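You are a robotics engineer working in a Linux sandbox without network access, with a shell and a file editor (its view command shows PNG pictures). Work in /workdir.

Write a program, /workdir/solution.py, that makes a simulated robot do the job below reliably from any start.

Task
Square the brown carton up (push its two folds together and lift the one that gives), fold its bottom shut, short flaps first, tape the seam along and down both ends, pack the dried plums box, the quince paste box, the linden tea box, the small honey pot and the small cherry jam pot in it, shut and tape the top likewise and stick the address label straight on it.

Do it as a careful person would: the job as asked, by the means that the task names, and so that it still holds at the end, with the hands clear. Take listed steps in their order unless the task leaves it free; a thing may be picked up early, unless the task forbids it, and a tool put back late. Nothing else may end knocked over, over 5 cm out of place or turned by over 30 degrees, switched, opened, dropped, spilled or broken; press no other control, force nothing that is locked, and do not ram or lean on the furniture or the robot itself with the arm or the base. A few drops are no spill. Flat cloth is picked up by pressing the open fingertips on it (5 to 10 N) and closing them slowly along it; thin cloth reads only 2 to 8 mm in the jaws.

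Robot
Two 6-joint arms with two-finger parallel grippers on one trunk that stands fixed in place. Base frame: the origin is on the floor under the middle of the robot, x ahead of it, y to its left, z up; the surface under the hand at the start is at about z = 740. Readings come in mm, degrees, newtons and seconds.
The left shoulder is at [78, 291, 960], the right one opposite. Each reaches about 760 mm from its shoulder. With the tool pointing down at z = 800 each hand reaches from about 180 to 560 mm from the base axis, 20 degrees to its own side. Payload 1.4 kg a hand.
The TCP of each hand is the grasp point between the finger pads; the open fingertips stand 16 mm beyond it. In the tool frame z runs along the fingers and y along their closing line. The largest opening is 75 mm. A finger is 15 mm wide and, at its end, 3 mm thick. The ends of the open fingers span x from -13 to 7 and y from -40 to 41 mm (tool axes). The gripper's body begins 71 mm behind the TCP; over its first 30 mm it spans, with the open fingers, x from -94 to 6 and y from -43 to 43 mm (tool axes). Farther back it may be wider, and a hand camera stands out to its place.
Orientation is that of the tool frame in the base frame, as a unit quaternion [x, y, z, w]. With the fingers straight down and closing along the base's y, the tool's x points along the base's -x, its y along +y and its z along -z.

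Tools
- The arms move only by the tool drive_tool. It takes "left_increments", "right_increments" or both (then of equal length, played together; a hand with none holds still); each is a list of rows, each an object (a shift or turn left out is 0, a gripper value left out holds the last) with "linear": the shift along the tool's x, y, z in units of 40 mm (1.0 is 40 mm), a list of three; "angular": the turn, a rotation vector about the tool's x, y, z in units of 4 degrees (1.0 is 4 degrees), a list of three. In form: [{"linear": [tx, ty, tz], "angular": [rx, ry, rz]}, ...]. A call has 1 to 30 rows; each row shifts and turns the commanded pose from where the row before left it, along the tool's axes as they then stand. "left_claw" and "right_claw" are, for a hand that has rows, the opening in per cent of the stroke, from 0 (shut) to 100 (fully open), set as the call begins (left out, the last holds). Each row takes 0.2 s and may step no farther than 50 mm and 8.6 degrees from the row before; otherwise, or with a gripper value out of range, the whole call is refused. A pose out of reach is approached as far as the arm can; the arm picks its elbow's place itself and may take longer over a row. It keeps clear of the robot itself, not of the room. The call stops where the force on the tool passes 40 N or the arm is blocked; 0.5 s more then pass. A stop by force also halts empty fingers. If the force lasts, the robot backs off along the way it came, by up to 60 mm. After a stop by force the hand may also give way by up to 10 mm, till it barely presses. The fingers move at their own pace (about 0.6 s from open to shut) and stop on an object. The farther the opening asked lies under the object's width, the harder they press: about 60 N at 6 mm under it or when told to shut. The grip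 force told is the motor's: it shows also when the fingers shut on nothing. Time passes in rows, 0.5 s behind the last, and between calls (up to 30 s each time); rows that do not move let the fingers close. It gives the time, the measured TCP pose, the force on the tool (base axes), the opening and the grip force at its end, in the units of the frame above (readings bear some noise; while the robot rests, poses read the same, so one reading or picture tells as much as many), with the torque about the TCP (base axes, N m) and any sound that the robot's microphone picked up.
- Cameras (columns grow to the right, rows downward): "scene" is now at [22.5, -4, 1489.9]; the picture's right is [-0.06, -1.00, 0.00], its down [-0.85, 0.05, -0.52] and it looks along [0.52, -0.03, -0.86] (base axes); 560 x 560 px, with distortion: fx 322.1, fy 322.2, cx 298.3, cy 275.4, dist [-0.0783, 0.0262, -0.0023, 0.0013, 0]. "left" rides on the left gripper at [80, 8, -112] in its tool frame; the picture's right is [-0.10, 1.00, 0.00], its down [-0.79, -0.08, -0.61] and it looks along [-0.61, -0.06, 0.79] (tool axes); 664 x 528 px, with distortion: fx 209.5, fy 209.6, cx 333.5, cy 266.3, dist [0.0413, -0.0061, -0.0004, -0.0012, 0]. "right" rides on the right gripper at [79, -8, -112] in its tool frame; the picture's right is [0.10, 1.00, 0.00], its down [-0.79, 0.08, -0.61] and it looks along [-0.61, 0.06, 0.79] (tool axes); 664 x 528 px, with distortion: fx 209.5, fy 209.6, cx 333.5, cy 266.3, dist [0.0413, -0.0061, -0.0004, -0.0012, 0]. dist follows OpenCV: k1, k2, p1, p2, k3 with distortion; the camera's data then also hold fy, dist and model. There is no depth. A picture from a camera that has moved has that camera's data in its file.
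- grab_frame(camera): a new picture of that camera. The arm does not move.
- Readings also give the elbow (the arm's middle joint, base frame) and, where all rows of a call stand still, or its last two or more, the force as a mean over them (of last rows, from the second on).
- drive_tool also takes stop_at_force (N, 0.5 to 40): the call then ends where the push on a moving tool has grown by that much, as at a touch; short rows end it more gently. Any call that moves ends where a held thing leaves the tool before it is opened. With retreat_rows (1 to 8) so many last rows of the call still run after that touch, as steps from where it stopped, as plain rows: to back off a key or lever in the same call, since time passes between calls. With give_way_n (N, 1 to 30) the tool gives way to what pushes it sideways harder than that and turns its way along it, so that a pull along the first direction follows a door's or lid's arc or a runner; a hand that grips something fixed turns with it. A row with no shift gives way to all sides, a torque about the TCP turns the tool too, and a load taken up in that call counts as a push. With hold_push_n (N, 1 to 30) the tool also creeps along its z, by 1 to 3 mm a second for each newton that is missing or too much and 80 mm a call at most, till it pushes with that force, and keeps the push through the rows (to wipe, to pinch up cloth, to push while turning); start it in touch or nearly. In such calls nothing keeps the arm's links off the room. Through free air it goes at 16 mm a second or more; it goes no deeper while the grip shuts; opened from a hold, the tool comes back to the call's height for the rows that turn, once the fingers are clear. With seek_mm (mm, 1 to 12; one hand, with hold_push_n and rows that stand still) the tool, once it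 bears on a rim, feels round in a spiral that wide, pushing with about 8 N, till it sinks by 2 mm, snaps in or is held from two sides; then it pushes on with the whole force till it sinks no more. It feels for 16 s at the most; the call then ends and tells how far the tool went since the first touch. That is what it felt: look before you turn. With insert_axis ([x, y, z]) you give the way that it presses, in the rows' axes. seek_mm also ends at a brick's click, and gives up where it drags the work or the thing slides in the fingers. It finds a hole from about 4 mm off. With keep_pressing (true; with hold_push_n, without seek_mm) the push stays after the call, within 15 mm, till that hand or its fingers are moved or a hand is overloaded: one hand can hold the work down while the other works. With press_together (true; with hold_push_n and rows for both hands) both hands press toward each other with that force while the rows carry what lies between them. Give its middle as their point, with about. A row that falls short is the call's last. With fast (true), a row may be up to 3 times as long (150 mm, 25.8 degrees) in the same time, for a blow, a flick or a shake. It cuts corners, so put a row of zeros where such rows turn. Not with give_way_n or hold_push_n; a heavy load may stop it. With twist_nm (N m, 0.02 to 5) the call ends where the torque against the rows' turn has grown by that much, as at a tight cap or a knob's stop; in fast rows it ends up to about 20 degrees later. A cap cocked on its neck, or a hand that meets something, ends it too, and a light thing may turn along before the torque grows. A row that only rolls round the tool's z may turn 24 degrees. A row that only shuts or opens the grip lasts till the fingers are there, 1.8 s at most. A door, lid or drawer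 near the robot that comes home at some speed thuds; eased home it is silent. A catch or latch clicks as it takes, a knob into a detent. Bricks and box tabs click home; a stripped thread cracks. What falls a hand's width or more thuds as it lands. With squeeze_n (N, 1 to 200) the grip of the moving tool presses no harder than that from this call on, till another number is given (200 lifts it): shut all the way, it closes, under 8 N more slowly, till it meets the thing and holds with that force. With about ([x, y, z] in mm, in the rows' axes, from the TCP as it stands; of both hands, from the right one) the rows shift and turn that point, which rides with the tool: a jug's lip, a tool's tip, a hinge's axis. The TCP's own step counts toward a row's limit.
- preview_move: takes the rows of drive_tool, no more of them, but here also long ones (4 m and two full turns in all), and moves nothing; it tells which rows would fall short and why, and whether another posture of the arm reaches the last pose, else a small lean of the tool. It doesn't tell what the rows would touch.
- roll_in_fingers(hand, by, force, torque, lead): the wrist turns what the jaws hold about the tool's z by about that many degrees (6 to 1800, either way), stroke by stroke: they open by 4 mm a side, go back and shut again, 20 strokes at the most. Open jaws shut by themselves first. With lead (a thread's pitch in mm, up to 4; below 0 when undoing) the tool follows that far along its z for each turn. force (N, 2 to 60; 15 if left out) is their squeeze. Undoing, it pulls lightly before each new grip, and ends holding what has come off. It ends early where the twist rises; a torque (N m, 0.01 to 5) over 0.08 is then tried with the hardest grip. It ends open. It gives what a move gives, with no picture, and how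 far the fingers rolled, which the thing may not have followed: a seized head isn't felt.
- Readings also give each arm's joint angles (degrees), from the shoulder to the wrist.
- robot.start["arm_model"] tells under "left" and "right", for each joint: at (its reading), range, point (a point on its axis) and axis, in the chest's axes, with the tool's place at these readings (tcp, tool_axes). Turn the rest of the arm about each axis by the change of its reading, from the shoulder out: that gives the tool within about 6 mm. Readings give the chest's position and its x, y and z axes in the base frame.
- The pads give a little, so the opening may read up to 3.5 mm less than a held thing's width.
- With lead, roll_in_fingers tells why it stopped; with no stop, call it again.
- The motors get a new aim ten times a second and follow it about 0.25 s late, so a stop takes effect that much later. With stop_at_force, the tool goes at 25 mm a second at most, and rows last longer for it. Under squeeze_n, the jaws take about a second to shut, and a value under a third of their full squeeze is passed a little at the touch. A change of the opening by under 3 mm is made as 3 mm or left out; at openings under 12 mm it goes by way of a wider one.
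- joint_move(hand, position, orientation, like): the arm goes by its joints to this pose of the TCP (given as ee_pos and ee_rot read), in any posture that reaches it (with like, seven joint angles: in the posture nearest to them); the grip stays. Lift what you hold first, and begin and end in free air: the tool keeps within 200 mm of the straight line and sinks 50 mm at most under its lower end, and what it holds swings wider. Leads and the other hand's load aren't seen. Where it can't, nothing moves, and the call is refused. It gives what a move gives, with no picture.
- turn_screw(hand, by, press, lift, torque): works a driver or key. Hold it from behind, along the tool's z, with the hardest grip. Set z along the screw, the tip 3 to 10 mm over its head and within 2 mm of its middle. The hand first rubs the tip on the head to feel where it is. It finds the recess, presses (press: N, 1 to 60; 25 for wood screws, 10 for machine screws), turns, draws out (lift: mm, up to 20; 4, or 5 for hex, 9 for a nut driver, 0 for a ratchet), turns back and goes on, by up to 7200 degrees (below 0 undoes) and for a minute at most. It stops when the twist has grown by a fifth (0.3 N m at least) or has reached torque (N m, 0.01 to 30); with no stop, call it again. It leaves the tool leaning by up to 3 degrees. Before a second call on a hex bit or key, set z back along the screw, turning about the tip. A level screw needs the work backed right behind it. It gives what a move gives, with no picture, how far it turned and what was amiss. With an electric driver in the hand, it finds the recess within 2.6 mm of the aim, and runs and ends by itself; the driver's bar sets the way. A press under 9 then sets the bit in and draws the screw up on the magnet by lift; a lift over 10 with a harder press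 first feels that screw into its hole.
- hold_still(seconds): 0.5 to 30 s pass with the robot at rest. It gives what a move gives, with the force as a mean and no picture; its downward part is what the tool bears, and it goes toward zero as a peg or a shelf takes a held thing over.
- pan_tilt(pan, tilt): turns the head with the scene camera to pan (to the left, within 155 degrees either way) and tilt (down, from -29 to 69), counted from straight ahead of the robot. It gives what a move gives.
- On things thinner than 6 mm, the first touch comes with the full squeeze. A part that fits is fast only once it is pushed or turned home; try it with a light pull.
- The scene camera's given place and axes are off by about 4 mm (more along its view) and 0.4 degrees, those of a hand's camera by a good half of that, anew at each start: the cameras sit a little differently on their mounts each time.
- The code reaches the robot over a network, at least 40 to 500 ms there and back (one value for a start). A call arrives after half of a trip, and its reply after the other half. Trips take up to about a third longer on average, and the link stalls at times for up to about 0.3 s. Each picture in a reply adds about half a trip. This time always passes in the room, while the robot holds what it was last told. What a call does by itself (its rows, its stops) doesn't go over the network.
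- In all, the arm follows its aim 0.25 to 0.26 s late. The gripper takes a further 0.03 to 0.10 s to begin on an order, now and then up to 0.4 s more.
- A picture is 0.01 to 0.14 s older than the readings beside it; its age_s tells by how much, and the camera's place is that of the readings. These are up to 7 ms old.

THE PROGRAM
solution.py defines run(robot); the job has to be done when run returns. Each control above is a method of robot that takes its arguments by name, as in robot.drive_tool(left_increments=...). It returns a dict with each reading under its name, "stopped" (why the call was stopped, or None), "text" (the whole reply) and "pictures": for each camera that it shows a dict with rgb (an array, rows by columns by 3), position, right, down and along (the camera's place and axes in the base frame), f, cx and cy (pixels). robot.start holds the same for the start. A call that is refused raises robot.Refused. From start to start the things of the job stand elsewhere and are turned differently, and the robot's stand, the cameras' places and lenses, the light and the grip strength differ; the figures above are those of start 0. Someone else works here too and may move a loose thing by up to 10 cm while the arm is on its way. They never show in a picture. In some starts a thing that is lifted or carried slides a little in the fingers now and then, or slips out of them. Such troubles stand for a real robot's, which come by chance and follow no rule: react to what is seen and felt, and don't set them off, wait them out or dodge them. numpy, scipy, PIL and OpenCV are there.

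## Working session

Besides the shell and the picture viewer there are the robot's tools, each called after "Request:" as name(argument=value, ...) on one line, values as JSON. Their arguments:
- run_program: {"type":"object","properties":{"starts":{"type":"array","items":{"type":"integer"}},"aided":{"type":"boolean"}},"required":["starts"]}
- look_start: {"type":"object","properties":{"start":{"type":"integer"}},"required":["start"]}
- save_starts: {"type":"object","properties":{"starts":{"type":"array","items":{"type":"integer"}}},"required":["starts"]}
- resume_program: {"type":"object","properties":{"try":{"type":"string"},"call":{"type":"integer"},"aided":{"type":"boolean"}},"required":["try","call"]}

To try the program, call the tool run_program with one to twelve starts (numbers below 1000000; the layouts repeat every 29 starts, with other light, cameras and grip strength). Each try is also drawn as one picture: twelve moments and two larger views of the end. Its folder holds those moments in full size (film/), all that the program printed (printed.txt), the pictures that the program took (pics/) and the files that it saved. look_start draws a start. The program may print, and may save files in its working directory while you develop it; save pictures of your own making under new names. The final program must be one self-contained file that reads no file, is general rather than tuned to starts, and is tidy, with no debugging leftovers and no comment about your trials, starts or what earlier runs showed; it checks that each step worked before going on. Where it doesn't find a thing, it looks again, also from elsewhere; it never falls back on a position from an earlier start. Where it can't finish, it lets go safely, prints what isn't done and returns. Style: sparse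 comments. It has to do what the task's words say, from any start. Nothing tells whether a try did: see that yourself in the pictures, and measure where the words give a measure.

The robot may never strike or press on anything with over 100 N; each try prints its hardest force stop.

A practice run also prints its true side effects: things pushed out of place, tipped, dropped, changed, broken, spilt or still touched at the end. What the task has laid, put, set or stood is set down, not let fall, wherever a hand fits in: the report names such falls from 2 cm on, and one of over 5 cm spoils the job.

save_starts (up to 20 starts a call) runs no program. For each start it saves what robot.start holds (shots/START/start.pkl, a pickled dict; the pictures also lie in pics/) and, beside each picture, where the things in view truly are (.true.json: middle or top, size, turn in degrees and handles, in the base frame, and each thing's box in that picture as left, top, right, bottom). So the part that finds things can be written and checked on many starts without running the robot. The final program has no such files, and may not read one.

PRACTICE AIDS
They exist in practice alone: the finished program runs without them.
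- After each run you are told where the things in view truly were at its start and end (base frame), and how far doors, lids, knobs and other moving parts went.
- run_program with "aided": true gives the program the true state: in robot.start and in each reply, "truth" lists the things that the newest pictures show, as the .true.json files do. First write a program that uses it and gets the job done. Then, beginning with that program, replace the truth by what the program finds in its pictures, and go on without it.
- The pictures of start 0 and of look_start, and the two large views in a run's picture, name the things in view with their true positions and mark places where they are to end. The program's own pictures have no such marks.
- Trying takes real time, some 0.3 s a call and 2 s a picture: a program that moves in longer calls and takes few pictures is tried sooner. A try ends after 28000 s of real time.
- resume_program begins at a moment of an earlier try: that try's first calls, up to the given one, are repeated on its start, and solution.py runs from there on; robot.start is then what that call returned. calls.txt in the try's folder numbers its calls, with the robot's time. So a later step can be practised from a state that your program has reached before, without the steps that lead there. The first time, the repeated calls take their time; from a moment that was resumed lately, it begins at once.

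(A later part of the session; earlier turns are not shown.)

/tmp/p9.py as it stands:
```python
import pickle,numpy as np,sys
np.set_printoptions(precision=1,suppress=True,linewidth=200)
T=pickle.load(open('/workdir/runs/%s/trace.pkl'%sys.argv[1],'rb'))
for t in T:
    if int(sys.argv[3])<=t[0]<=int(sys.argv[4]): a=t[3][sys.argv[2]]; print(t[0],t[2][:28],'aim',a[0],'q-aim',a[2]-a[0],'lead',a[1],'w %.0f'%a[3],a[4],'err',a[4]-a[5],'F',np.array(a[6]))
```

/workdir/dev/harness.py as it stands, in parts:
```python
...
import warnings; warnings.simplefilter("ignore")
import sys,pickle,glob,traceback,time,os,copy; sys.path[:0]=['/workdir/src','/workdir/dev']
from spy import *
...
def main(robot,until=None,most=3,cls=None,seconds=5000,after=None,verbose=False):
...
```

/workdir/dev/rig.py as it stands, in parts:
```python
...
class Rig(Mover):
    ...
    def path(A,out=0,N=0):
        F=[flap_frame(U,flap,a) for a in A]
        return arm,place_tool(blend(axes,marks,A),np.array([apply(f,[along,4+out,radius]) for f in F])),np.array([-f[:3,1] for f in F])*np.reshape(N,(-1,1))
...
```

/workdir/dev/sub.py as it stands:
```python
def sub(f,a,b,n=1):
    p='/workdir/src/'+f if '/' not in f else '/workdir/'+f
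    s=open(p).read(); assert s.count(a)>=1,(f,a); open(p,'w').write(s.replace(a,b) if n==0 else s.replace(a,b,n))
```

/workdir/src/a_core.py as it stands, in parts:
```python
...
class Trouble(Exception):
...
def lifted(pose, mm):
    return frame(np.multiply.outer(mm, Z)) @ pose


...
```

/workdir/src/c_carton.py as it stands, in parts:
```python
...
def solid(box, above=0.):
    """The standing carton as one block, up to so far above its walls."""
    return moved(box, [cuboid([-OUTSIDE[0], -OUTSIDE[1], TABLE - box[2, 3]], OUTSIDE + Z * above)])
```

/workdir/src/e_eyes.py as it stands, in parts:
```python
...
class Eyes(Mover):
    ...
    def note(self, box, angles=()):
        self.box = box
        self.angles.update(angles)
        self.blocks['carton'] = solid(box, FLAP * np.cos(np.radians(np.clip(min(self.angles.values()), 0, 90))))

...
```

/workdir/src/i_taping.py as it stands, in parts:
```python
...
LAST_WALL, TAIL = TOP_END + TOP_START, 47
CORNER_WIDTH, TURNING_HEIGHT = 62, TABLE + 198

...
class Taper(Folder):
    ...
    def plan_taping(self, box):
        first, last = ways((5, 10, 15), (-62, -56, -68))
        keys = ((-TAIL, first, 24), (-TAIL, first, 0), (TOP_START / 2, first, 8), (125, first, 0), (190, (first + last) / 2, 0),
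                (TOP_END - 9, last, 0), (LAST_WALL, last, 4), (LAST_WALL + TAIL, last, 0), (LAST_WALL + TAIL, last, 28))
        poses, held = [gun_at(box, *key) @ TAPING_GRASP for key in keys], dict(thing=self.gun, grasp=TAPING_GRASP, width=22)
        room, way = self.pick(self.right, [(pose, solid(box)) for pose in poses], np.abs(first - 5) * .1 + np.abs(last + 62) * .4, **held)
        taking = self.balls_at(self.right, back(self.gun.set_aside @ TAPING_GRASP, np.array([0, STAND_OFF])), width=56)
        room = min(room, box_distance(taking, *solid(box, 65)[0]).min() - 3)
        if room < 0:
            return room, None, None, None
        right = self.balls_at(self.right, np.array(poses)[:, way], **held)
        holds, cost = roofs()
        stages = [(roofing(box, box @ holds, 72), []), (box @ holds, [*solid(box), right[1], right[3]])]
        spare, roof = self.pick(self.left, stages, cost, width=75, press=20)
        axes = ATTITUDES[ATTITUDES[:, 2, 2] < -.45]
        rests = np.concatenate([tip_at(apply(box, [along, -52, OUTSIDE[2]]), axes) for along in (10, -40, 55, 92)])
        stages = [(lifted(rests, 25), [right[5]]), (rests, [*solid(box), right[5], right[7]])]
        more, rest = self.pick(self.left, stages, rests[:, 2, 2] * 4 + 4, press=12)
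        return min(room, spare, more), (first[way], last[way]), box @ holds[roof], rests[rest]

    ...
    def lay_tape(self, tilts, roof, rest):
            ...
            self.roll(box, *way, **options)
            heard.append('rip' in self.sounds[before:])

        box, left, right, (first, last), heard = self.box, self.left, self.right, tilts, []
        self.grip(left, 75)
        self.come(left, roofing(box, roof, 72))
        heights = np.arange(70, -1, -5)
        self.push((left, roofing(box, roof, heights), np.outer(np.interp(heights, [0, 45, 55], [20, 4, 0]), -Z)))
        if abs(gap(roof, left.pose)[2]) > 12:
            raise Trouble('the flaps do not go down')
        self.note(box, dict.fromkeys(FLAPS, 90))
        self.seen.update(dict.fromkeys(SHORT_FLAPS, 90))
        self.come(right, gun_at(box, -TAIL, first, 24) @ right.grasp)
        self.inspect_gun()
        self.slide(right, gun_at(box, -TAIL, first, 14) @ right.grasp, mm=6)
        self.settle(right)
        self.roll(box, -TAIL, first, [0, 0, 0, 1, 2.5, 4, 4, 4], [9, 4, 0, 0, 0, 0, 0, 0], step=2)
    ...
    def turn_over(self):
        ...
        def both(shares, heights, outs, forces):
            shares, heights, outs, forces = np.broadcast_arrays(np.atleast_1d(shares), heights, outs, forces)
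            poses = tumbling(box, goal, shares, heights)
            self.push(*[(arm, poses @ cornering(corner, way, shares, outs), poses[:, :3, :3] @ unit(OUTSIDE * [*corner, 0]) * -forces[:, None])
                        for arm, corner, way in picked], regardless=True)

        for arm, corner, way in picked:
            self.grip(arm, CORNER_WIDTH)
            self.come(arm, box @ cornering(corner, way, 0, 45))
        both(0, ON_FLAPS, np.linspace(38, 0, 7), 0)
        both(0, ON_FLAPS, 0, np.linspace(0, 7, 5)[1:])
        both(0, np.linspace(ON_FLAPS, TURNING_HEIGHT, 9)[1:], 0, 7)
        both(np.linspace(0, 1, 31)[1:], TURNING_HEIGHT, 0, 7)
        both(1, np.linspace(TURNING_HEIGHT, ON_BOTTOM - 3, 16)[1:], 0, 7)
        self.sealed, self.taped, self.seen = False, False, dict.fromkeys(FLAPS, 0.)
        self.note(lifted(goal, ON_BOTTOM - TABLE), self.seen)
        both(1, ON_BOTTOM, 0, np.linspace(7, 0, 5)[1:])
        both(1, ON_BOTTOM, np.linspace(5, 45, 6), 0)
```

```bash
cd /workdir; python3 /tmp/p9.py 105_start52 right 316 323 | cut -c1-220;python3 /tmp/p9.py 105_start52 left 316 323 | cut -c1-220;  awk '$1>=300 && $1<=380' runs/105_start52/log.txt | cut -c1-150;  python3 /tmp/p9.py 105_start50 left 190 195 | cut -c1-220; awk '$1>=178 && $1<=240' runs/105_start50/log.txt | cut -c1-150
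```

```text
316 square_up:107<attempt:247 aim [ -6.6  57.9  72.8  52.3  84.3 -18.7] q-aim [-0.2 -0.4  0.5 -0.   0.  -0. ] lead [0. 0. 0. 0. 0. 0.] w 0 [ 475.4 -342.3  757. ] err [-1.6 -0.7  1.3] F [-5.4 -0.5  3. ]
317 square_up:107<attempt:247 aim [ -6.6  57.9  72.8  52.3  84.3 -18.7] q-aim [-0.1 -0.4  0.4  0.1  0.  -0. ] lead [0. 0. 0. 0. 0. 0.] w 0 [ 475.5 -341.9  756.8] err [-1.5 -0.3  1.1] F [-8.2  1.5  3.5]
318 square_up:108<attempt:247 aim [ -6.6  57.9  72.8  52.3  84.3 -18.7] q-aim [-0.1 -0.3  0.3  0.2  0.  -0. ] lead [0. 0. 0. 0. 0. 0.] w 0 [ 475.6 -341.9  756.7] err [-1.4 -0.3  1. ] F [-7.9  1.7  2. ]
319 square_up:110<attempt:247 aim [ -5.2  57.3  74.5  51.   84.2 -17.3] q-aim [-0.7  0.  -1.1  0.7  1.3 -0.1] lead [0. 0. 0. 0. 0. 0.] w 0 [ 477.1 -339.1  757. ] err [ 2.6 -9.2  3.3] F [ 6.2 -3.   2.5]
320 both:101<square_up:112<attem aim [ -5.2  57.3  74.5  51.   84.2 -17.3] q-aim [ 0.6 -0.4 -0.1  0.7  0.   0.9] lead [  6.2   1.    1.7   8.8 -20.1   5.5] w 0 [ 474.  -324.7  756.9] err [-0.5  5.2  3.2] F [  6.  -22.6  
321 both:101<square_up:115<attem aim [ 24.6  24.3  95.6  44.2 110.4   6.4] q-aim [-26.2  14.7  -8.2   3.1 -23.8 -19.7] lead [ 0.8  2.1  1.4  0.3 -4.7  1.2] w 0 [ 466.  -307.8  831.7] err [  24.9 -126.3  -70.7] F [ 7.8 -8
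322 both:101<square_up:115<attem aim [ 24.6  24.3  95.6  44.2 110.4   6.4] q-aim [ 0.2  2.3 -0.1  1.   0.8  0.3] lead [ 0.8  2.1  1.4  0.3 -4.7  1.2] w 0 [ 435.8 -185.2  888.2] err [ -5.3  -3.6 -14.2] F [0.8 0.5 0.2]
316 square_up:107<attempt:247 aim [ 24.6  39.  114.2   8.2  66.4  40.6] q-aim [-0.1  0.2  0.2 -0.1 -0.3  0.1] lead [0. 0. 0. 0. 0. 0.] w 0 [391.1  55.  758.8] err [-1.2  0.8 -1.1] F [-0.3 -0.1  2.2]
317 square_up:107<attempt:247 aim [ 24.6  39.  114.2   8.2  66.4  40.6] q-aim [-0.1  0.2  0.2 -0.1 -0.3  0.1] lead [0. 0. 0. 0. 0. 0.] w 0 [391.1  55.  758.7] err [-1.2  0.8 -1.2] F [0.1 0.5 1.4]
318 square_up:108<attempt:247 aim [ 24.6  40.5 114.3   6.6  66.4  40.6] q-aim [-0.2 -0.1  1.  -0.8 -0.8  0.1] lead [ 0.   1.1  0.6  0.9  2.  -0.5] w 0 [389.3  54.8 750.3] err [-2.9  0.6 -0.7] F [0.9 0.7 8.6]
319 square_up:110<attempt:247 aim [ 25.4  41.  113.4   6.8  66.6  41.3] q-aim [-0.6 -0.2  0.3  1.4 -0.2 -0.2] lead [ 0.   1.1  0.6  0.9  2.  -0.5] w 0 [389.8  54.6 750.3] err [-3.7  6.2 -0.7] F [-5.4  4.4  8.5]
320 both:101<square_up:112<attem aim [ 25.4  41.  113.4   6.8  66.6  41.3] q-aim [ 1.3  0.5 -1.  -1.7 -0.1  0.9] lead [  4.   -0.9  -3.3 -15.4  -9.8   4.3] w 0 [398.8  35.5 753.1] err [  5.3 -12.8   2.2] F [-7.5 18.9  2.
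321 both:101<square_up:115<attem aim [ 20.9  42.6 121.7 -11.4  54.4  41.8] q-aim [ 5.3 -1.  -9.2 17.1 12.2  0.3] lead [ 0.5  0.8  0.1 -0.1  1.4 -0.2] w 0 [397.6  40.4 751.3] err [  4.7 -10.8   1.5] F [-0.9  3.2  5.2]
322 both:101<square_up:115<attem aim [ 20.9  42.6 121.7 -11.4  54.4  41.8] q-aim [ 0.5  0.2  0.1 -1.9  0.4  0.3] lead [ 0.5  0.8  0.1 -0.1  1.4 -0.2] w 0 [396.3  47.4 749.7] err [ 3.3 -3.8 -0.1] F [-1.3  1.1  1.2]
  302   435   tube [418.8 -69.4  12.1] 2 expected [419.4 -71.6  12. ]
  302   435    truth base [420.0, -70.0, 742.0] 12.0 []
  302   435   squaring room, tilt 5.04404537180514 0
  322   478   resume stopped in row 26 (right hand): the force on the t both:101<square_up:115<attempt:247
  322   478 TROUBLE Trouble('stopped in row 26 (right hand): the force on the tool passed its limit at 40 N (the readings are from after the stop); th
  325   478    truth snap tube 94 [421.1 -73.3 819.8] x [ 19.6 -98.1  -0.3] z [98.1 19.6 -0.1]
  337   500 MARK 13 square the carton up
  338   500   tube [436.    8.6   1.1] 42 expected [418.8 -69.4  12.1]
  338   500    truth base [438.0, 7.0, 742.0] 2.0 []
  357   538   drag [437.5 -66.4   1.1] [ 465. -145.   12.]
  362   548   tube [447.7 -54.7  12.9] 2 expected [449.4 -71.6  12. ]
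  362   548    truth base [447.0, -55.0, 742.0] 13.0 []
  362   548   squaring room, tilt 12.591755064335075 -12
190 drag:169<coax:193<set_aside: aim [-14.2  64.   50.4  34.1  90.3   0.5] q-aim [-0.   0.1 -0.2  0.1  0.1 -0.6] lead [0. 0. 0. 0. 0. 0.] w 0 [640.9 461.1 809. ] err [-0.7  1.2 -1.2] F [ 1.6  0.9 -2.2]
191 drag:169<coax:193<set_aside: aim [-14.2  64.   50.4  34.1  90.3   0.5] q-aim [-0.   0.1  0.   0.   0.1 -0.3] lead [0. 0. 0. 0. 0. 0.] w 0 [640.6 460.6 808.7] err [-1.   0.6 -1.5] F [11.5  2.6 -0.8]
192 drag:169<coax:193<set_aside: aim [-14.2  64.   50.4  34.1  90.3   0.5] q-aim [-0.  -0.3  0.8 -0.7  0.1  0.1] lead [0. 0. 0. 0. 0. 0.] w 0 [640.5 459.9 808.7] err [-1.2 -0.  -1.4] F [12.1  2.8 -0.8]
193 drag:170<coax:193<set_aside: aim [-14.2  66.3  52.9  29.3  90.3   0.5] q-aim [-0.  -2.2  1.6 -0.9  0.4  0.3] lead [0. 0. 0. 0. 0. 0.] w 0 [643.3 461.2 794.2] err [ 1.6  1.3 14. ] F [-0.5  0.   1.6]
194 drag:171<coax:193<set_aside: aim [-14.2  66.3  52.9  29.3  90.3   0.5] q-aim [ 0.1 -1.2  1.6 -0.7  0.4  0.3] lead [ 0.   2.9  1.7  3.6 -0.   0. ] w 0 [640.1 459.9 783.8] err [-1.6  0.   3.6] F [-4.4 -1.5  0.5]
  178   247 MARK 9 move the dried plums box out of the way
  179   247   see dried plums box [365.7 352.  124. ] err [1.7 2.  0. ]
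  180   249 MARK 10 move the cherry jam pot out of the way
  181   249   see cherry jam pot [ 441.2 -393.    -0.1] err [-5.8  3.   0. ]
  182   250 MARK 11 move the quince paste box out of the way
  183   250   see quince paste box [650.1 462.3  46.5] err [ 3.1 -0.7  0.5]
  193   266       l drag:170<coax:193<set_aside:57<attempt:247 [643. 461. 794.] err [ 2.  1. 14.  0. -1.  0.] lag 16
  194   267   resume stopped in row 3 (left hand): the force on the too drag:171<coax:193<set_aside:57<attempt:247
  194   267 TROUBLE Trouble('stopped in row 3 (left hand): the force on the tool passed its limit at 40 N (the readings are from after the stop); the 
  197   267    truth snap tube 2 [402.3  87.4 819.1] x [ 50.4 -86.2  -5. ] z [86.3 50.5  0.2]
  204   279 MARK 11 move the quince paste box out of the way
  205   279   see quince paste box [649.7 462.4  45.5] err [ 3.7 -0.6 -0.5]
  216   292   confirm quince paste box moved [-0.2  5.4  0.1] err [ 3.5  4.9 -0.4]
  220   300   grip left 49.0
  222   304       l take_up:111<set_aside:64<attempt:247 [640. 466. 790.] err [ -5.  -0. -16.  -1.   1.  -0.] lag 33
  222   304   put quince paste box [470. 455.   0.]
  230   317 MARK 11 move the quince paste box out of the way
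  233   321   see quince paste box [471.8 451.5 161.5] err [ 2.8  0.5 -0.5]
  234   323 MARK 12 move the tape gun out of the way
  235   323   see tape gun [ 400.8 -231.5   -6.1] err None
```

```bash
cd /workdir; for s in 31 48 62 38 50; do grep -E "label" runs/105_start$s/log.txt | grep -v MARK | tail -5 | cut -c1-190; echo; done; awk '$1>=705 && $1<=750' runs/105_start48/log.txt | cut -c1-150; python3 /tmp/p9.py 105_start48 left 720 726 | cut -c1-200
```

```text
 1241  2027   see address label [555.3 274.3  16.8] err [ 0.3 -0.7 -0.2]
 1249  2040   confirm address label moved [-4.9  0.6 -0.4] err [-4.6 -0.2 -0.6]
 1266  2068   label in hand [-10.6   2.7   3.1   2.3  11.3] 0.6923076923076923 truth ([495.0, -15.0, 913.0], -143.0) held [472.6   8.8 -53.3]
 1304  2166   label truth in box (array([-16.1, -25.8,  52.8]), np.float64(-3.6484984697472953), 0) planned [  0. -33.]
 1304  2166   label seen [-15.9 -25.1 176.5]

 1088  1960   see address label [572.  237.1  31.1] err [-1.   0.1  0.1]
 1097  1974   confirm address label moved [-3.5  2.7 -0.1] err [-4.4  2.8  0. ]
 1110  2003   label in hand [-12.3   2.    1.    0.8  10.6] 0.8846153846153846 truth ([496.0, -61.0, 911.0], -147.0) held [473.9 -37.  -56.2]
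 1147  2109   label truth in box (array([-16.1, -30.1,  52.8]), np.float64(-1.0914535109018857), 0) planned [  0. -33.]
 1147  2109   label seen [-15.8 -29.1 179. ]

 1076  1878   see address label [425.3 307.5   3.4] err [-2.7 -0.5  0.4]
 1085  1896   confirm address label moved [ 3.7  2.3 -0.2] err [1.  1.8 0.3]
 1098  1921   label in hand [ 5.2  1.6 -1.8 -0.1 11.5] 0.8409090909090909 truth ([439.0, -71.0, 909.0], -151.0) held [417.1 -41.  -58.8]
 1135  2018   label truth in box (array([-10.6,  29. ,  52.8]), np.float64(-1.6011796439783268), 0) planned [ 0. 33.]
 1135  2018   label seen [ -9.8  30.3 178.9]

 1047  1881   see address label [535.5 245.1  13.6] err [-1.5 -1.9 -0.4]
 1053  1892   confirm address label moved [-0.6  3.  -0. ] err [-2.1  1.1 -0.4]
 1066  1919   label in hand [ 3.7  4.8 -0.2  0.7 12.3] 0.6410256410256411 truth ([497.0, -48.0, 912.0], -144.0) held [474.  -24.1 -53.4]
 1110  2029   label truth in box (array([ -5.3, -29.9,  52.8]), np.float64(-1.0300436767579413), 0) planned [  0. -33.]
 1110  2029   label seen [ -5.5 -29.9 179.2]

 1156  1978   see address label [500.1 323.2   0.6] err [ 0.1  0.2 -0.4]
 1164  1988   confirm address label moved [-7.1 -2.  -0.3] err [-6.9 -1.7 -0.7]
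 1182  2023   label in hand [-0.1  1.1  0.3 -0.6 12.5] 0.7297297297297297 truth ([478.0, 2.0, 916.0], -157.0) held [463.6  31.4 -67.2]
 1219  2123   label truth in box (array([ -7.5, -30.3,  52.8]), np.float64(0.037956729751044804), 0) planned [  0. -33.]
 1219  2123   label seen [ -5.1 -28.8 179.8]

  707  1267 MARK 22 pack the honey pot
  710  1273   box [433.4 -14.7  59.5] [0, 0, 0, 0] expected [433.5 -15.2  59.5] [0, 0, 0, 0]
  710  1273    truth  
  711  1275 MARK 23 pack the cherry jam pot
  712  1275   box [433.5 -14.6  59.5] [0, 0, 0, 0] expected [433.4 -14.7  59.5] [0, 0, 0, 0]
  712  1275    truth  
  712  1275   ready room 12
  712  1275   see cherry jam pot [ 538.4 -536.1    0.2] err [-0.6  0.9  0. ]
  720  1286   confirm cherry jam pot moved [ 6.1 -3.4  0.1] err [ 5.5 -2.5  0. ]
  726  1294 TROUBLE Trouble('something is in the way of the fingers') reach:77<take_up:104<pack:94<attempt:247
  729  1294    truth snap 
  735  1305 MARK 23 pack the cherry jam pot
  736  1305   box [433.5 -14.6  59.5] [0, 0, 0, 0] expected [433.5 -14.6  59.5] [0, 0, 0, 0]
  736  1305    truth  
  736  1305   ready room 12
  736  1305   see cherry jam pot [ 538.3 -536.1    0.2] err [-0.7  0.9  0. ]
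  744  1316   confirm cherry jam pot moved [ 5.4 -4.3  0.1] err [ 4.7 -3.4  0. ]
721 reach:73<take_up:104<pack:94 aim [-60. -10.  85.  78.  90.   0.] q-aim [-0.1 -0.6 -0.6  1.8  0.6 -0.1] lead [0. 0. 0. 0. 0. 0.] w 58 [ 187.   519.6 1113. ] err [-6.2 -5.5  3.1] F [0.1 0.6 1. ]
722 reach:74<take_up:104<pack:94 aim [-60. -10.  85.  78.  90.   0.] q-aim [-0.1 -0.6 -0.6  1.8  0.6 -0.1] lead [0. 0. 0. 0. 0. 0.] w 58 [ 186.9  519.6 1113. ] err [-6.3 -5.5  3.1] F [ 1.3 -0.1  0.4]
723 reach:75<take_up:104<pack:94 aim [-60. -10.  85.  78.  90.   0.] q-aim [-0.1 -0.6 -0.6  1.8  0.6 -0.1] lead [0. 0. 0. 0. 0. 0.] w 58 [ 186.9  519.6 1113. ] err [-6.3 -5.5  3.1] F [0.9 0.  1.2]
724 reach:75<take_up:104<pack:94 aim [-60. -10.  85.  78.  90.   0.] q-aim [-0.1 -0.6 -0.6  1.8  0.6 -0.1] lead [0. 0. 0. 0. 0. 0.] w 58 [ 186.9  519.6 1113. ] err [-6.3 -5.5  3.1] F [1.5 1.  0.5]
725 reach:75<take_up:104<pack:94 aim [-60. -10.  85.  78.  90.   0.] q-aim [-0.1 -0.6 -0.6  1.8  0.6 -0.1] lead [0. 0. 0. 0. 0. 0.] w 58 [ 186.9  519.6 1113. ] err [-6.3 -5.5  3.1] F [-0.1  1.   2.2]
726 reach:75<take_up:104<pack:94 aim [-60. -10.  85.  78.  90.   0.] q-aim [-0.1 -0.6 -0.6  1.8  0.6 -0.1] lead [0. 0. 0. 0. 0. 0.] w 58 [ 186.9  519.6 1113. ] err [-6.3 -5.5  3.1] F [0.7 1.1 0.1]
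--
41-- run056: full bottom closing at (465,-110) heading 130-139 with rig.pinch_fold/shut/pickgun/tape/putgun works, but roof 16N left bb=82 (use 20N), last corner needs dh updated from top run + land lower. 056 end = bottom taped, gun parked. run057: gap 39 snaps, no blade cut; tape parts at ~100mm distance. 'snap' while taping = broken strip -> redo.
42:- run058: top press drags closed carton but does NOT turn it. 058/405: closed carton (449,6) heading 130
43-- run059: closed fingertips 10N on end walls slid 30mm, no lift (cause unknown). NB look() does not refresh arm readings
44-- run060: NO creep: fingertip on end wall lifts fine at 10N (22N buckles). So 029/059 slips maybe injected/unknown. Plan: tumble() 3-point grasp (left 2 tips + right 1 tip), 90deg per step
45-- run061: tumble (3 tips, 8N, long walls) FAILED: tips slid up the walls, no lift
--
49-- run065: finger SHELL on walls is ~frictionless at 6N (pad only touches at >=12N). Idea: V-block (open pads straddle a vertical corner) on two diagonal corners, roll 180 about the diagonal
50:- run066: rig.turn_over (diagonal V-blocks, w=62, N=7, roll 180) WORKS. Spurious stop 'the held thing left the tool' must be tolerated. Wrist motor touched feeder at the end. 066 end = upright (424,1) heading 57. Packing plan: pots (+30,+-32), plums/tea (-48,+-32), quince on plums
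51-- run067: V-block carry (spin 0) works; rig.pack works (squeeze 15) but heel hits stack => quince LAST. pack at (365,0) heading ~80-90
52-- run068: packing mostly ok (honey pot tipped; cherry pot pushed tea 16mm => slots too tight). top short flaps rest 71/63. 068/729 = packed
53-- run069: rig.carry (top pinch) works, lands ~10mm short. Long flap JAMS at 8deg on short flaps at 63-71 -> other hand must hold short flaps down. 069/753 = packed at (429,-99) heading 102
--
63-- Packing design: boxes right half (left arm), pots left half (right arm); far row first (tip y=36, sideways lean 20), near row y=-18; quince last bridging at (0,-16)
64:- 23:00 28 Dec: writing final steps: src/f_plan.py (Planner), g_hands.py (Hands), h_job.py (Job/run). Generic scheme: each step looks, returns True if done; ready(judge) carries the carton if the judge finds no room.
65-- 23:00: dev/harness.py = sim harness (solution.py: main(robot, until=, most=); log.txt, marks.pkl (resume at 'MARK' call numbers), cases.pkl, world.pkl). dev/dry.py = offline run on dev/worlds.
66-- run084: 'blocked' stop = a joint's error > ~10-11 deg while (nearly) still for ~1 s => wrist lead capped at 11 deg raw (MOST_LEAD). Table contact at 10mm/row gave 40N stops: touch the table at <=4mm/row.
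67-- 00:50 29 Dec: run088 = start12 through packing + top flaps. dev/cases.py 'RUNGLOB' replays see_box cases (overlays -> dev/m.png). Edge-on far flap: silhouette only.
```

```bash
cd /workdir; grep -h "label in hand" runs/09[5-8]*/log.txt runs/105*/log.txt | python3 -c "
import sys,re
for l in sys.stdin:
    v=[float(x) for x in re.findall(r'-?\d+\.?\d*',l.split('hand')[1])]
    if len(v)==13: print(v[:5],'%.2f'%v[5],'true yaw %.1f'%((v[9]+90-v[12]+90)%180-90))
"
cat dev/sub.py
python3 - <<'E'
import sys; sys.path[:0]=['/workdir/dev']
from sub import sub
sub('i_taping.py',"if abs(gap(roof, left.pose)[2]) > 12:","if not -24 < gap(roof, left.pose)[2] < 12:")
sub('i_taping.py',"(rests, [*solid(box), right[5], right[7]])]","(rests, [*solid(box), *right[5:8]])]")
sub('i_taping.py',"""                        for arm, corner, way in picked], regardless=True)
""","""                        for arm, corner, way in picked], regardless=True)
            apart, meant = (np.linalg.norm(gap(*pair)[:3]) for pair in ((self.left.pose, self.right.pose), (self.left.goal, self.right.goal)))
            if apart < meant - 22:
                raise Trouble('the carton has slipped from the hands')
""")
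sub('i_taping.py',"""        both(0, ON_FLAPS, 0, np.linspace(0, 7, 5)[1:])
        both(0, np.linspace(ON_FLAPS, TURNING_HEIGHT, 9)[1:], 0, 7)
        both(np.linspace(0, 1, 31)[1:], TURNING_HEIGHT, 0, 7)
        both(1, np.linspace(TURNING_HEIGHT, ON_BOTTOM - 3, 16)[1:], 0, 7)
        self.sealed, self.taped, self.seen = False, False, dict.fromkeys(FLAPS, 0.)
        self.note(lifted(goal, ON_BOTTOM - TABLE), self.seen)
        both(1, ON_BOTTOM, 0, np.linspace(7, 0, 5)[1:])
""","""        both(0, ON_FLAPS, 0, np.linspace(0, SQUEEZE, 5)[1:])
        both(0, np.linspace(ON_FLAPS, TURNING_HEIGHT, 9)[1:], 0, SQUEEZE)
        both(np.linspace(0, .5, 19)[1:], TURNING_HEIGHT, 0, SQUEEZE)
        self.sealed, self.taped, self.seen = False, False, dict.fromkeys(FLAPS, 0.)
        self.note(lifted(goal, ON_BOTTOM - TABLE), self.seen)
        both(np.linspace(.5, 1, 19)[1:], TURNING_HEIGHT, 0, SQUEEZE)
        both(1, np.linspace(TURNING_HEIGHT, ON_BOTTOM - 3, 16)[1:], 0, SQUEEZE)
        both(1, ON_BOTTOM, 0, np.linspace(SQUEEZE, 0, 5)[1:])
""")
sub('i_taping.py',"CORNER_WIDTH, TURNING_HEIGHT = 62, TABLE + 198","CORNER_WIDTH, TURNING_HEIGHT, SQUEEZE = 62, TABLE + 198, 10")
E
cat > solution.py <<'E'
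import sys; sys.path[:0]=['/workdir/src','/workdir/dev']
from harness import *
def run(robot): main(robot,most=3,until=('pack the dried'))
E
```

```text
[0.2, 2.0, -0.6, 1.9, 10.5] 0.63 true yaw -0.7
[1.9, 1.7, 0.3, 0.9, 11.8] 0.63 true yaw 0.6
[1.4, 3.3, -0.5, 0.4, 12.1] 0.76 true yaw -0.6
[-1.9, 0.2, -0.7, 0.6, 11.8] 0.66 true yaw -1.6
[-0.4, 4.3, 0.7, 1.8, 13.7] 0.65 true yaw -0.1
[-14.8, 3.7, -0.0, 2.4, 10.1] 0.88 true yaw 0.4
[6.7, 1.3, -0.2, 0.3, 12.4] 0.90 true yaw -0.6
[-10.6, 2.7, 3.1, 2.3, 11.3] 0.69 true yaw 0.3
[3.7, 4.8, -0.2, 0.7, 12.3] 0.64 true yaw -0.6
[-12.3, 2.0, 1.0, 0.8, 10.6] 0.88 true yaw -0.8
[-0.1, 1.1, 0.3, -0.6, 12.5] 0.73 true yaw 0.2
[-2.4, -0.3, 0.3, 0.6, 12.2] 0.68 true yaw 0.5
[1.4, 1.0, -0.4, 0.1, 12.5] 0.65 true yaw -0.4
[5.2, 1.6, -1.8, -0.1, 11.5] 0.84 true yaw -2.2
[0.6, -1.6, 0.3, 0.0, 12.5] 0.63 true yaw 0.7
[0.0, -0.7, 0.1, -0.4, 12.5] 0.71 true yaw 0.3
[7.0, 2.8, 0.3, 0.0, 12.0] 0.75 true yaw 0.5
def sub(f,a,b,n=1):
    p='/workdir/src/'+f if '/' not in f else '/workdir/'+f
    s=open(p).read(); assert s.count(a)>=1,(f,a); open(p,'w').write(s.replace(a,b) if n==0 else s.replace(a,b,n))
```

Request:
resume_program(try="105_start66", call=537, aided=true)

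```text
start 66: the program ran to its end; ended at 1143 s after 50 calls; force stops 0; side effects: none; picture: runs/106_start66/film.png
truly, at the start (base frame, mm): dried plums box middle [476.0, 333.0, 758.0], turned 145.0 degrees; brown carton inside top [506.0, 129.0, 818.0], turned -117.0 degrees; quince paste box middle [468.0, 520.0, 754.0], turned -143.0 degrees; linden tea box middle [659.0, 579.0, 760.0], turned 60.0 degrees; small honey pot middle [516.0, -415.0, 761.0], turned -100.0 degrees; small cherry jam pot middle [607.0, -409.0, 761.0], turned 112.0 degrees; address label middle [614.0, 339.0, 815.0], turned -82.0 degrees; brown carton right bottom flap middle [387.0, -18.0, 744.0], turned to -0.0 degrees (shut 90.0, open 0.0); brown carton back bottom flap middle [399.0, 15.0, 751.0], turned to 0.0 degrees (shut 90.0, open 0.0); brown carton back wall middle [479.0, -25.0, 751.0], turned to 178.0 degrees (shut 90.0, open 0.0); brown carton front bottom flap middle [467.0, 149.0, 742.0], turned to 0.0 degrees (shut 90.0, open 0.0); brown carton back top flap middle [558.0, -65.0, 751.0], turned to 0.0 degrees (shut 90.0, open 0.0); brown carton left bottom flap middle [486.0, 178.0, 748.0], turned to 0.0 degrees (shut 90.0, open 0.0); brown carton left wall middle [562.0, 140.0, 748.0], turned to 2.0 degrees (shut 90.0, open 0.0); brown carton front top flap middle [625.0, 69.0, 742.0], turned to 0.0 degrees (shut 90.0, open 0.0); brown carton left top flap middle [638.0, 102.0, 748.0], turned to 0.0 degrees (shut 90.0, open 0.0)
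truly, at the end (base frame, mm): brown carton middle [544.0, -104.0, 792.0], turned -126.0 degrees; dried plums box middle [476.0, 333.0, 758.0], turned 145.0 degrees; brown carton inside top [482.0, -59.0, 748.0], turned -126.0 degrees; quince paste box middle [468.0, 520.0, 754.0], turned -143.0 degrees; linden tea box middle [415.0, 421.0, 760.0], turned 49.0 degrees; small honey pot middle [516.0, -415.0, 761.0], turned -100.0 degrees; small cherry jam pot middle [394.0, -389.0, 761.0], turned 141.0 degrees; address label middle [614.0, 339.0, 815.0], turned -82.0 degrees; red tape gun middle [398.0, -531.0, 769.0], turned 30.0 degrees
truly, parts that move: brown carton right bottom flap turns from 90 (shut) to 0 (open) degrees: -0 at the start, -0 to 142.4 on the way, 89.9 at the end; brown carton back bottom flap turns from 90 (shut) to 0 (open) degrees: 0 at the start, -15.2 to 90.3 on the way, 90.2 at the end; brown carton back wall turns from 90 (shut) to 0 (open) degrees: 178 at the start, 45 to 178 on the way, 88.8 at the end; brown carton front bottom flap turns from 90 (shut) to 0 (open) degrees: 0 at the start, -1.1 to 90.3 on the way, 90.1 at the end; brown carton back top flap turns from 90 (shut) to 0 (open) degrees: 0 at the start, -0.7 to 6.7 on the way, 6.3 at the end; brown carton left bottom flap turns from 90 (shut) to 0 (open) degrees: 0 at the start, 0 to 144.6 on the way, 89.9 at the end; brown carton left wall turns from 90 (shut) to 0 (open) degrees: 2 at the start, 2 to 135 on the way, 91.2 at the end; brown carton front top flap turns from 90 (shut) to 0 (open) degrees: 0 at the start, -2 to 4.3 on the way, -0.6 at the end
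pack the dried plums box; troubles 0; sim 1142 s, real 202 s
```

```bash
cd /workdir; cut -c1-170 runs/106_start66/log.txt; python3 /tmp/p9.py 106_start66 left 571 581 | cut -c1-220; python3 /tmp/p9.py 106_start66 right 571 581 | cut -c1-220
```

```text
resumed /workdir/runs/105_start66/marks.pkl 537 0.0 [ 0.1  0.  -0.1  0.2  0.2 -0.3]
  538  1029 MARK 19 turn the carton over
  539  1029   box [ 485.1 -147.2  133.3] [90, 90, 90, 90] expected [ 485.1 -146.9  133.1] [90, 90, 90, 90]
  539  1029    truth  [485.0, -147.0] 132 
  551  1060       l drag:176<ready:272<turn_over:229<attempt:247 [501.  48. 932.] err [13.  6.  2. -0. -2.  1.] lag 46
  553  1064   drag [ 485.1 -147.2  133.3] [495. -60. 118.]
  558  1074   box [497.1 -58.5 115.5] [90, 90, 90, 90] expected [495. -60. 118.] [90, 90, 90, 90]
  558  1074    truth  [501.0, -61.0] 115 
  558  1074   ready room 9
   TEXT 577 stopped in row 3 (right hand): the held thing left the tool; the commanded pose is now the measured one
  577  1125   resume stopped in row 3 (right hand): the held thing left both:235<turn_over:253<attempt:247
  579  1130 MARK 19 turn the carton over
  587  1142   box [482.3 -58.4  53.9] [0, 0, 4, 0] expected [480. -60.  56.] [0, 0, 0, 0]
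  587  1142    truth  [482.0, -59.0] 54 
  587  1142 END pack the dried plums box
571 both:235<turn_over:245<attem aim [  9.8  47.8  92.9  -6.7  14.4 -42.9] q-aim [ 0.2 -0.1 -0.4  1.2 -0.5 -0.7] lead [ 3.6 -0.  -0.  -0.1 -3.9  0.4] w 62 [497.3  65.6 869.3] err [-1.8 -1.8  1.7] F [ 2.3 10.8  2.1]
572 both:235<turn_over:246<attem aim [  9.8  39.6  88.9   5.6  14.4 -43. ] q-aim [ 0.3  1.1  0.2  1.2 -0.3 -0.4] lead [ 3.6 -0.  -0.  -0.1 -3.9  0.4] w 62 [493.8  65.3 928.7] err [ -5.3  -2.1 -10.9] F [-1.1  9.4 -3.4]
573 both:235<turn_over:247<attem aim [ 8.3 46.1 86.7 -9.1 17.1 55.9] q-aim [-0.2 -0.3 -0.5  0.1 -0.3 -0.4] lead [ 3.4 -0.  -0.1 -0.3 -0.2  0.4] w 62 [495.8  66.1 960.7] err [1.3 1.1 4.7] F [ 4.8  7.9 -0.7]
574 both:235<turn_over:250<attem aim [ 9.  58.3 54.3 67.2 29.9 90.4] q-aim [-0.5 -0.4  0.1 -0.5  0.   0.8] lead [ 3.3 -0.  -0.2 -1.2 -2.5  0.4] w 62 [500.   65.7 949.7] err [3.7 3.1 3.8] F [-9.8 10.3 -0.3]
575 both:235<turn_over:251<attem aim [ 9.  73.7 59.4 46.8 29.9 90.4] q-aim [-0.4 -0.9 -0.3 -0.9  0.7  1. ] lead [ 3.3 -0.2 -0.3 -1.2 -2.5  0.4] w 63 [504.7  65.2 803.2] err [8.3 2.6 6.1] F [-8.1 11.8  3.5]
576 both:235<turn_over:252<attem aim [ 9.  73.2 59.6 47.1 29.9 90.4] q-aim [-0.7 -0.7  0.  -0.7  0.8  1.1] lead [0. 0. 0. 0. 0. 0.] w 62 [503.5  67.7 803.4] err [7.1 5.1 3.3] F [-0.5  0.4 -0.6]
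577 both:235<turn_over:253<attem aim [ 4.5 73.5 53.5 60.6 30.2 81.4] q-aim [ 2.9 -0.8  4.5 -8.7  0.6  5.9] lead [0. 0. 0. 0. 0. 0.] w 62 [498.2  76.9 808.4] err [ -4.3 -24.2 -14.2] F [-1.2  0.  -0.3]
578 both:235<turn_over:253<attem aim [ 4.5 73.5 53.5 60.6 30.2 81.4] q-aim [-0.1  0.3  0.1 -0.1  0.3  0. ] lead [0. 0. 0. 0. 0. 0.] w 62 [501.3 101.5 818.2] err [-1.1  0.4 -4.5] F [-6.6 -1.9  1.1]
579 attempt:247 aim [ 4.5 73.5 53.5 60.6 30.2 81.4] q-aim [-0.1  0.3  0.1 -0.1  0.3  0. ] lead [0. 0. 0. 0. 0. 0.] w 62 [501.4 101.6 818.3] err [-1.   0.5 -4.4] F [-7.3 -1.3  1.1]
581 park:117<locate:248<see_box: aim [ 4.5 73.5 53.5 60.6 30.2 81.4] q-aim [-0.1  0.3  0.  -0.1  0.3 -0.1] lead [0. 0. 0. 0. 0. 0.] w 62 [501.8 101.8 818.4] err [-0.7  0.7 -4.2] F [-6.4 -0.9  1.7]
571 both:235<turn_over:245<attem aim [ -2.3  33.5 127.2 -41.1  21.4 -36.9] q-aim [-0.1  0.2 -0.3 -0.9  1.5  0.1] lead [ 2.9 -0.1 -0.3 -0.7 -4.   0.4] w 62 [ 486.9 -182.7  867.7] err [ 6.3 -3.7  0.3] F [ -3.  -11.5   0.8]
572 both:235<turn_over:246<attem aim [ -2.3  21.  123.8 -25.3  21.4 -36.9] q-aim [-0.1  0.5  0.5 -1.2  2.   0.3] lead [ 2.9 -0.  -0.2 -0.7 -4.   0.4] w 62 [ 484.9 -182.3  934.1] err [ 4.3 -3.3 -5.3] F [  0.1 -10.5  -3.1]
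573 both:235<turn_over:247<attem aim [ -5.7  35.6 113.2 -27.5  15.5  48.5] q-aim [-0.1  0.4  0.1  1.2 -0.5 -1.6] lead [ 3.   0.   0.   0.1 -0.9  0.4] w 62 [ 472.2 -180.   929.2] err [-2.9 -0.3 -4.8] F [-1.5 -7.  -4. ]
574 both:235<turn_over:250<attem aim [-3.4 46.5 70.2 71.8 39.8 67.6] q-aim [ 0.1 -0.3  1.2 -0.8  1.5 -0.1] lead [ 3.1  0.   0.1  0.6 -4.2  0.4] w 62 [ 473.1 -178.9  941. ] err [-2.7 -0.7 -6.6] F [-10.1  -9.9  -2.2]
575 both:235<turn_over:251<attem aim [-3.4 61.3 79.  48.3 39.8 67.5] q-aim [-0.  -1.6  0.9  0.9  0.3  0.7] lead [ 3.   0.1  0.1  0.6 -4.2  0.4] w 63 [ 474.2 -179.   806.9] err [-1.7 -0.8  8.1] F [ -5.  -11.    6.9]
576 both:235<turn_over:252<attem aim [-3.4 60.9 79.  48.6 39.8 67.5] q-aim [-0.3 -1.3  0.9  0.7  0.5  0.5] lead [0. 0. 0. 0. 0. 0.] w 62 [ 473.8 -181.4  807.1] err [-2.  -3.2  5.3] F [ 0.3 -2.6  0.3]
577 both:235<turn_over:253<attem aim [-7.8 59.8 74.  59.9 40.7 60.8] q-aim [ 2.7 -0.1  3.2 -6.8 -0.2  3.8] lead [0. 0. 0. 0. 0. 0.] w 62 [ 477.9 -192.7  816.5] err [  0.4  20.2 -13.8] F [-0.1 -0.2  0.6]
578 both:235<turn_over:253<attem aim [-7.8 59.8 74.  59.9 40.7 60.8] q-aim [ 0.1 -0.1  0.4 -0.2 -0.1  0.2] lead [0. 0. 0. 0. 0. 0.] w 62 [ 476.8 -212.1  830.2] err [-0.7  0.9 -0.1] F [-2.1  1.2 -2.8]
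579 attempt:247 aim [-7.8 59.8 74.  59.9 40.7 60.8] q-aim [ 0.1 -0.1  0.4 -0.2 -0.1  0.2] lead [0. 0. 0. 0. 0. 0.] w 62 [ 476.9 -212.2  830.3] err [-0.6  0.8  0. ] F [-1.9  0.9 -1.3]
581 park:117<locate:248<see_box: aim [-60. -10.  85.  78.  90.   0.] q-aim [-0.2 -1.4  0.7 -0.1 -0.   0.2] lead [0. 0. 0. 0. 0. 0.] w 62 [ 175.6 -533.9 1110.3] err [-2.6  3.1  2.2] F [ 0.6 -0.5  2.6]
```

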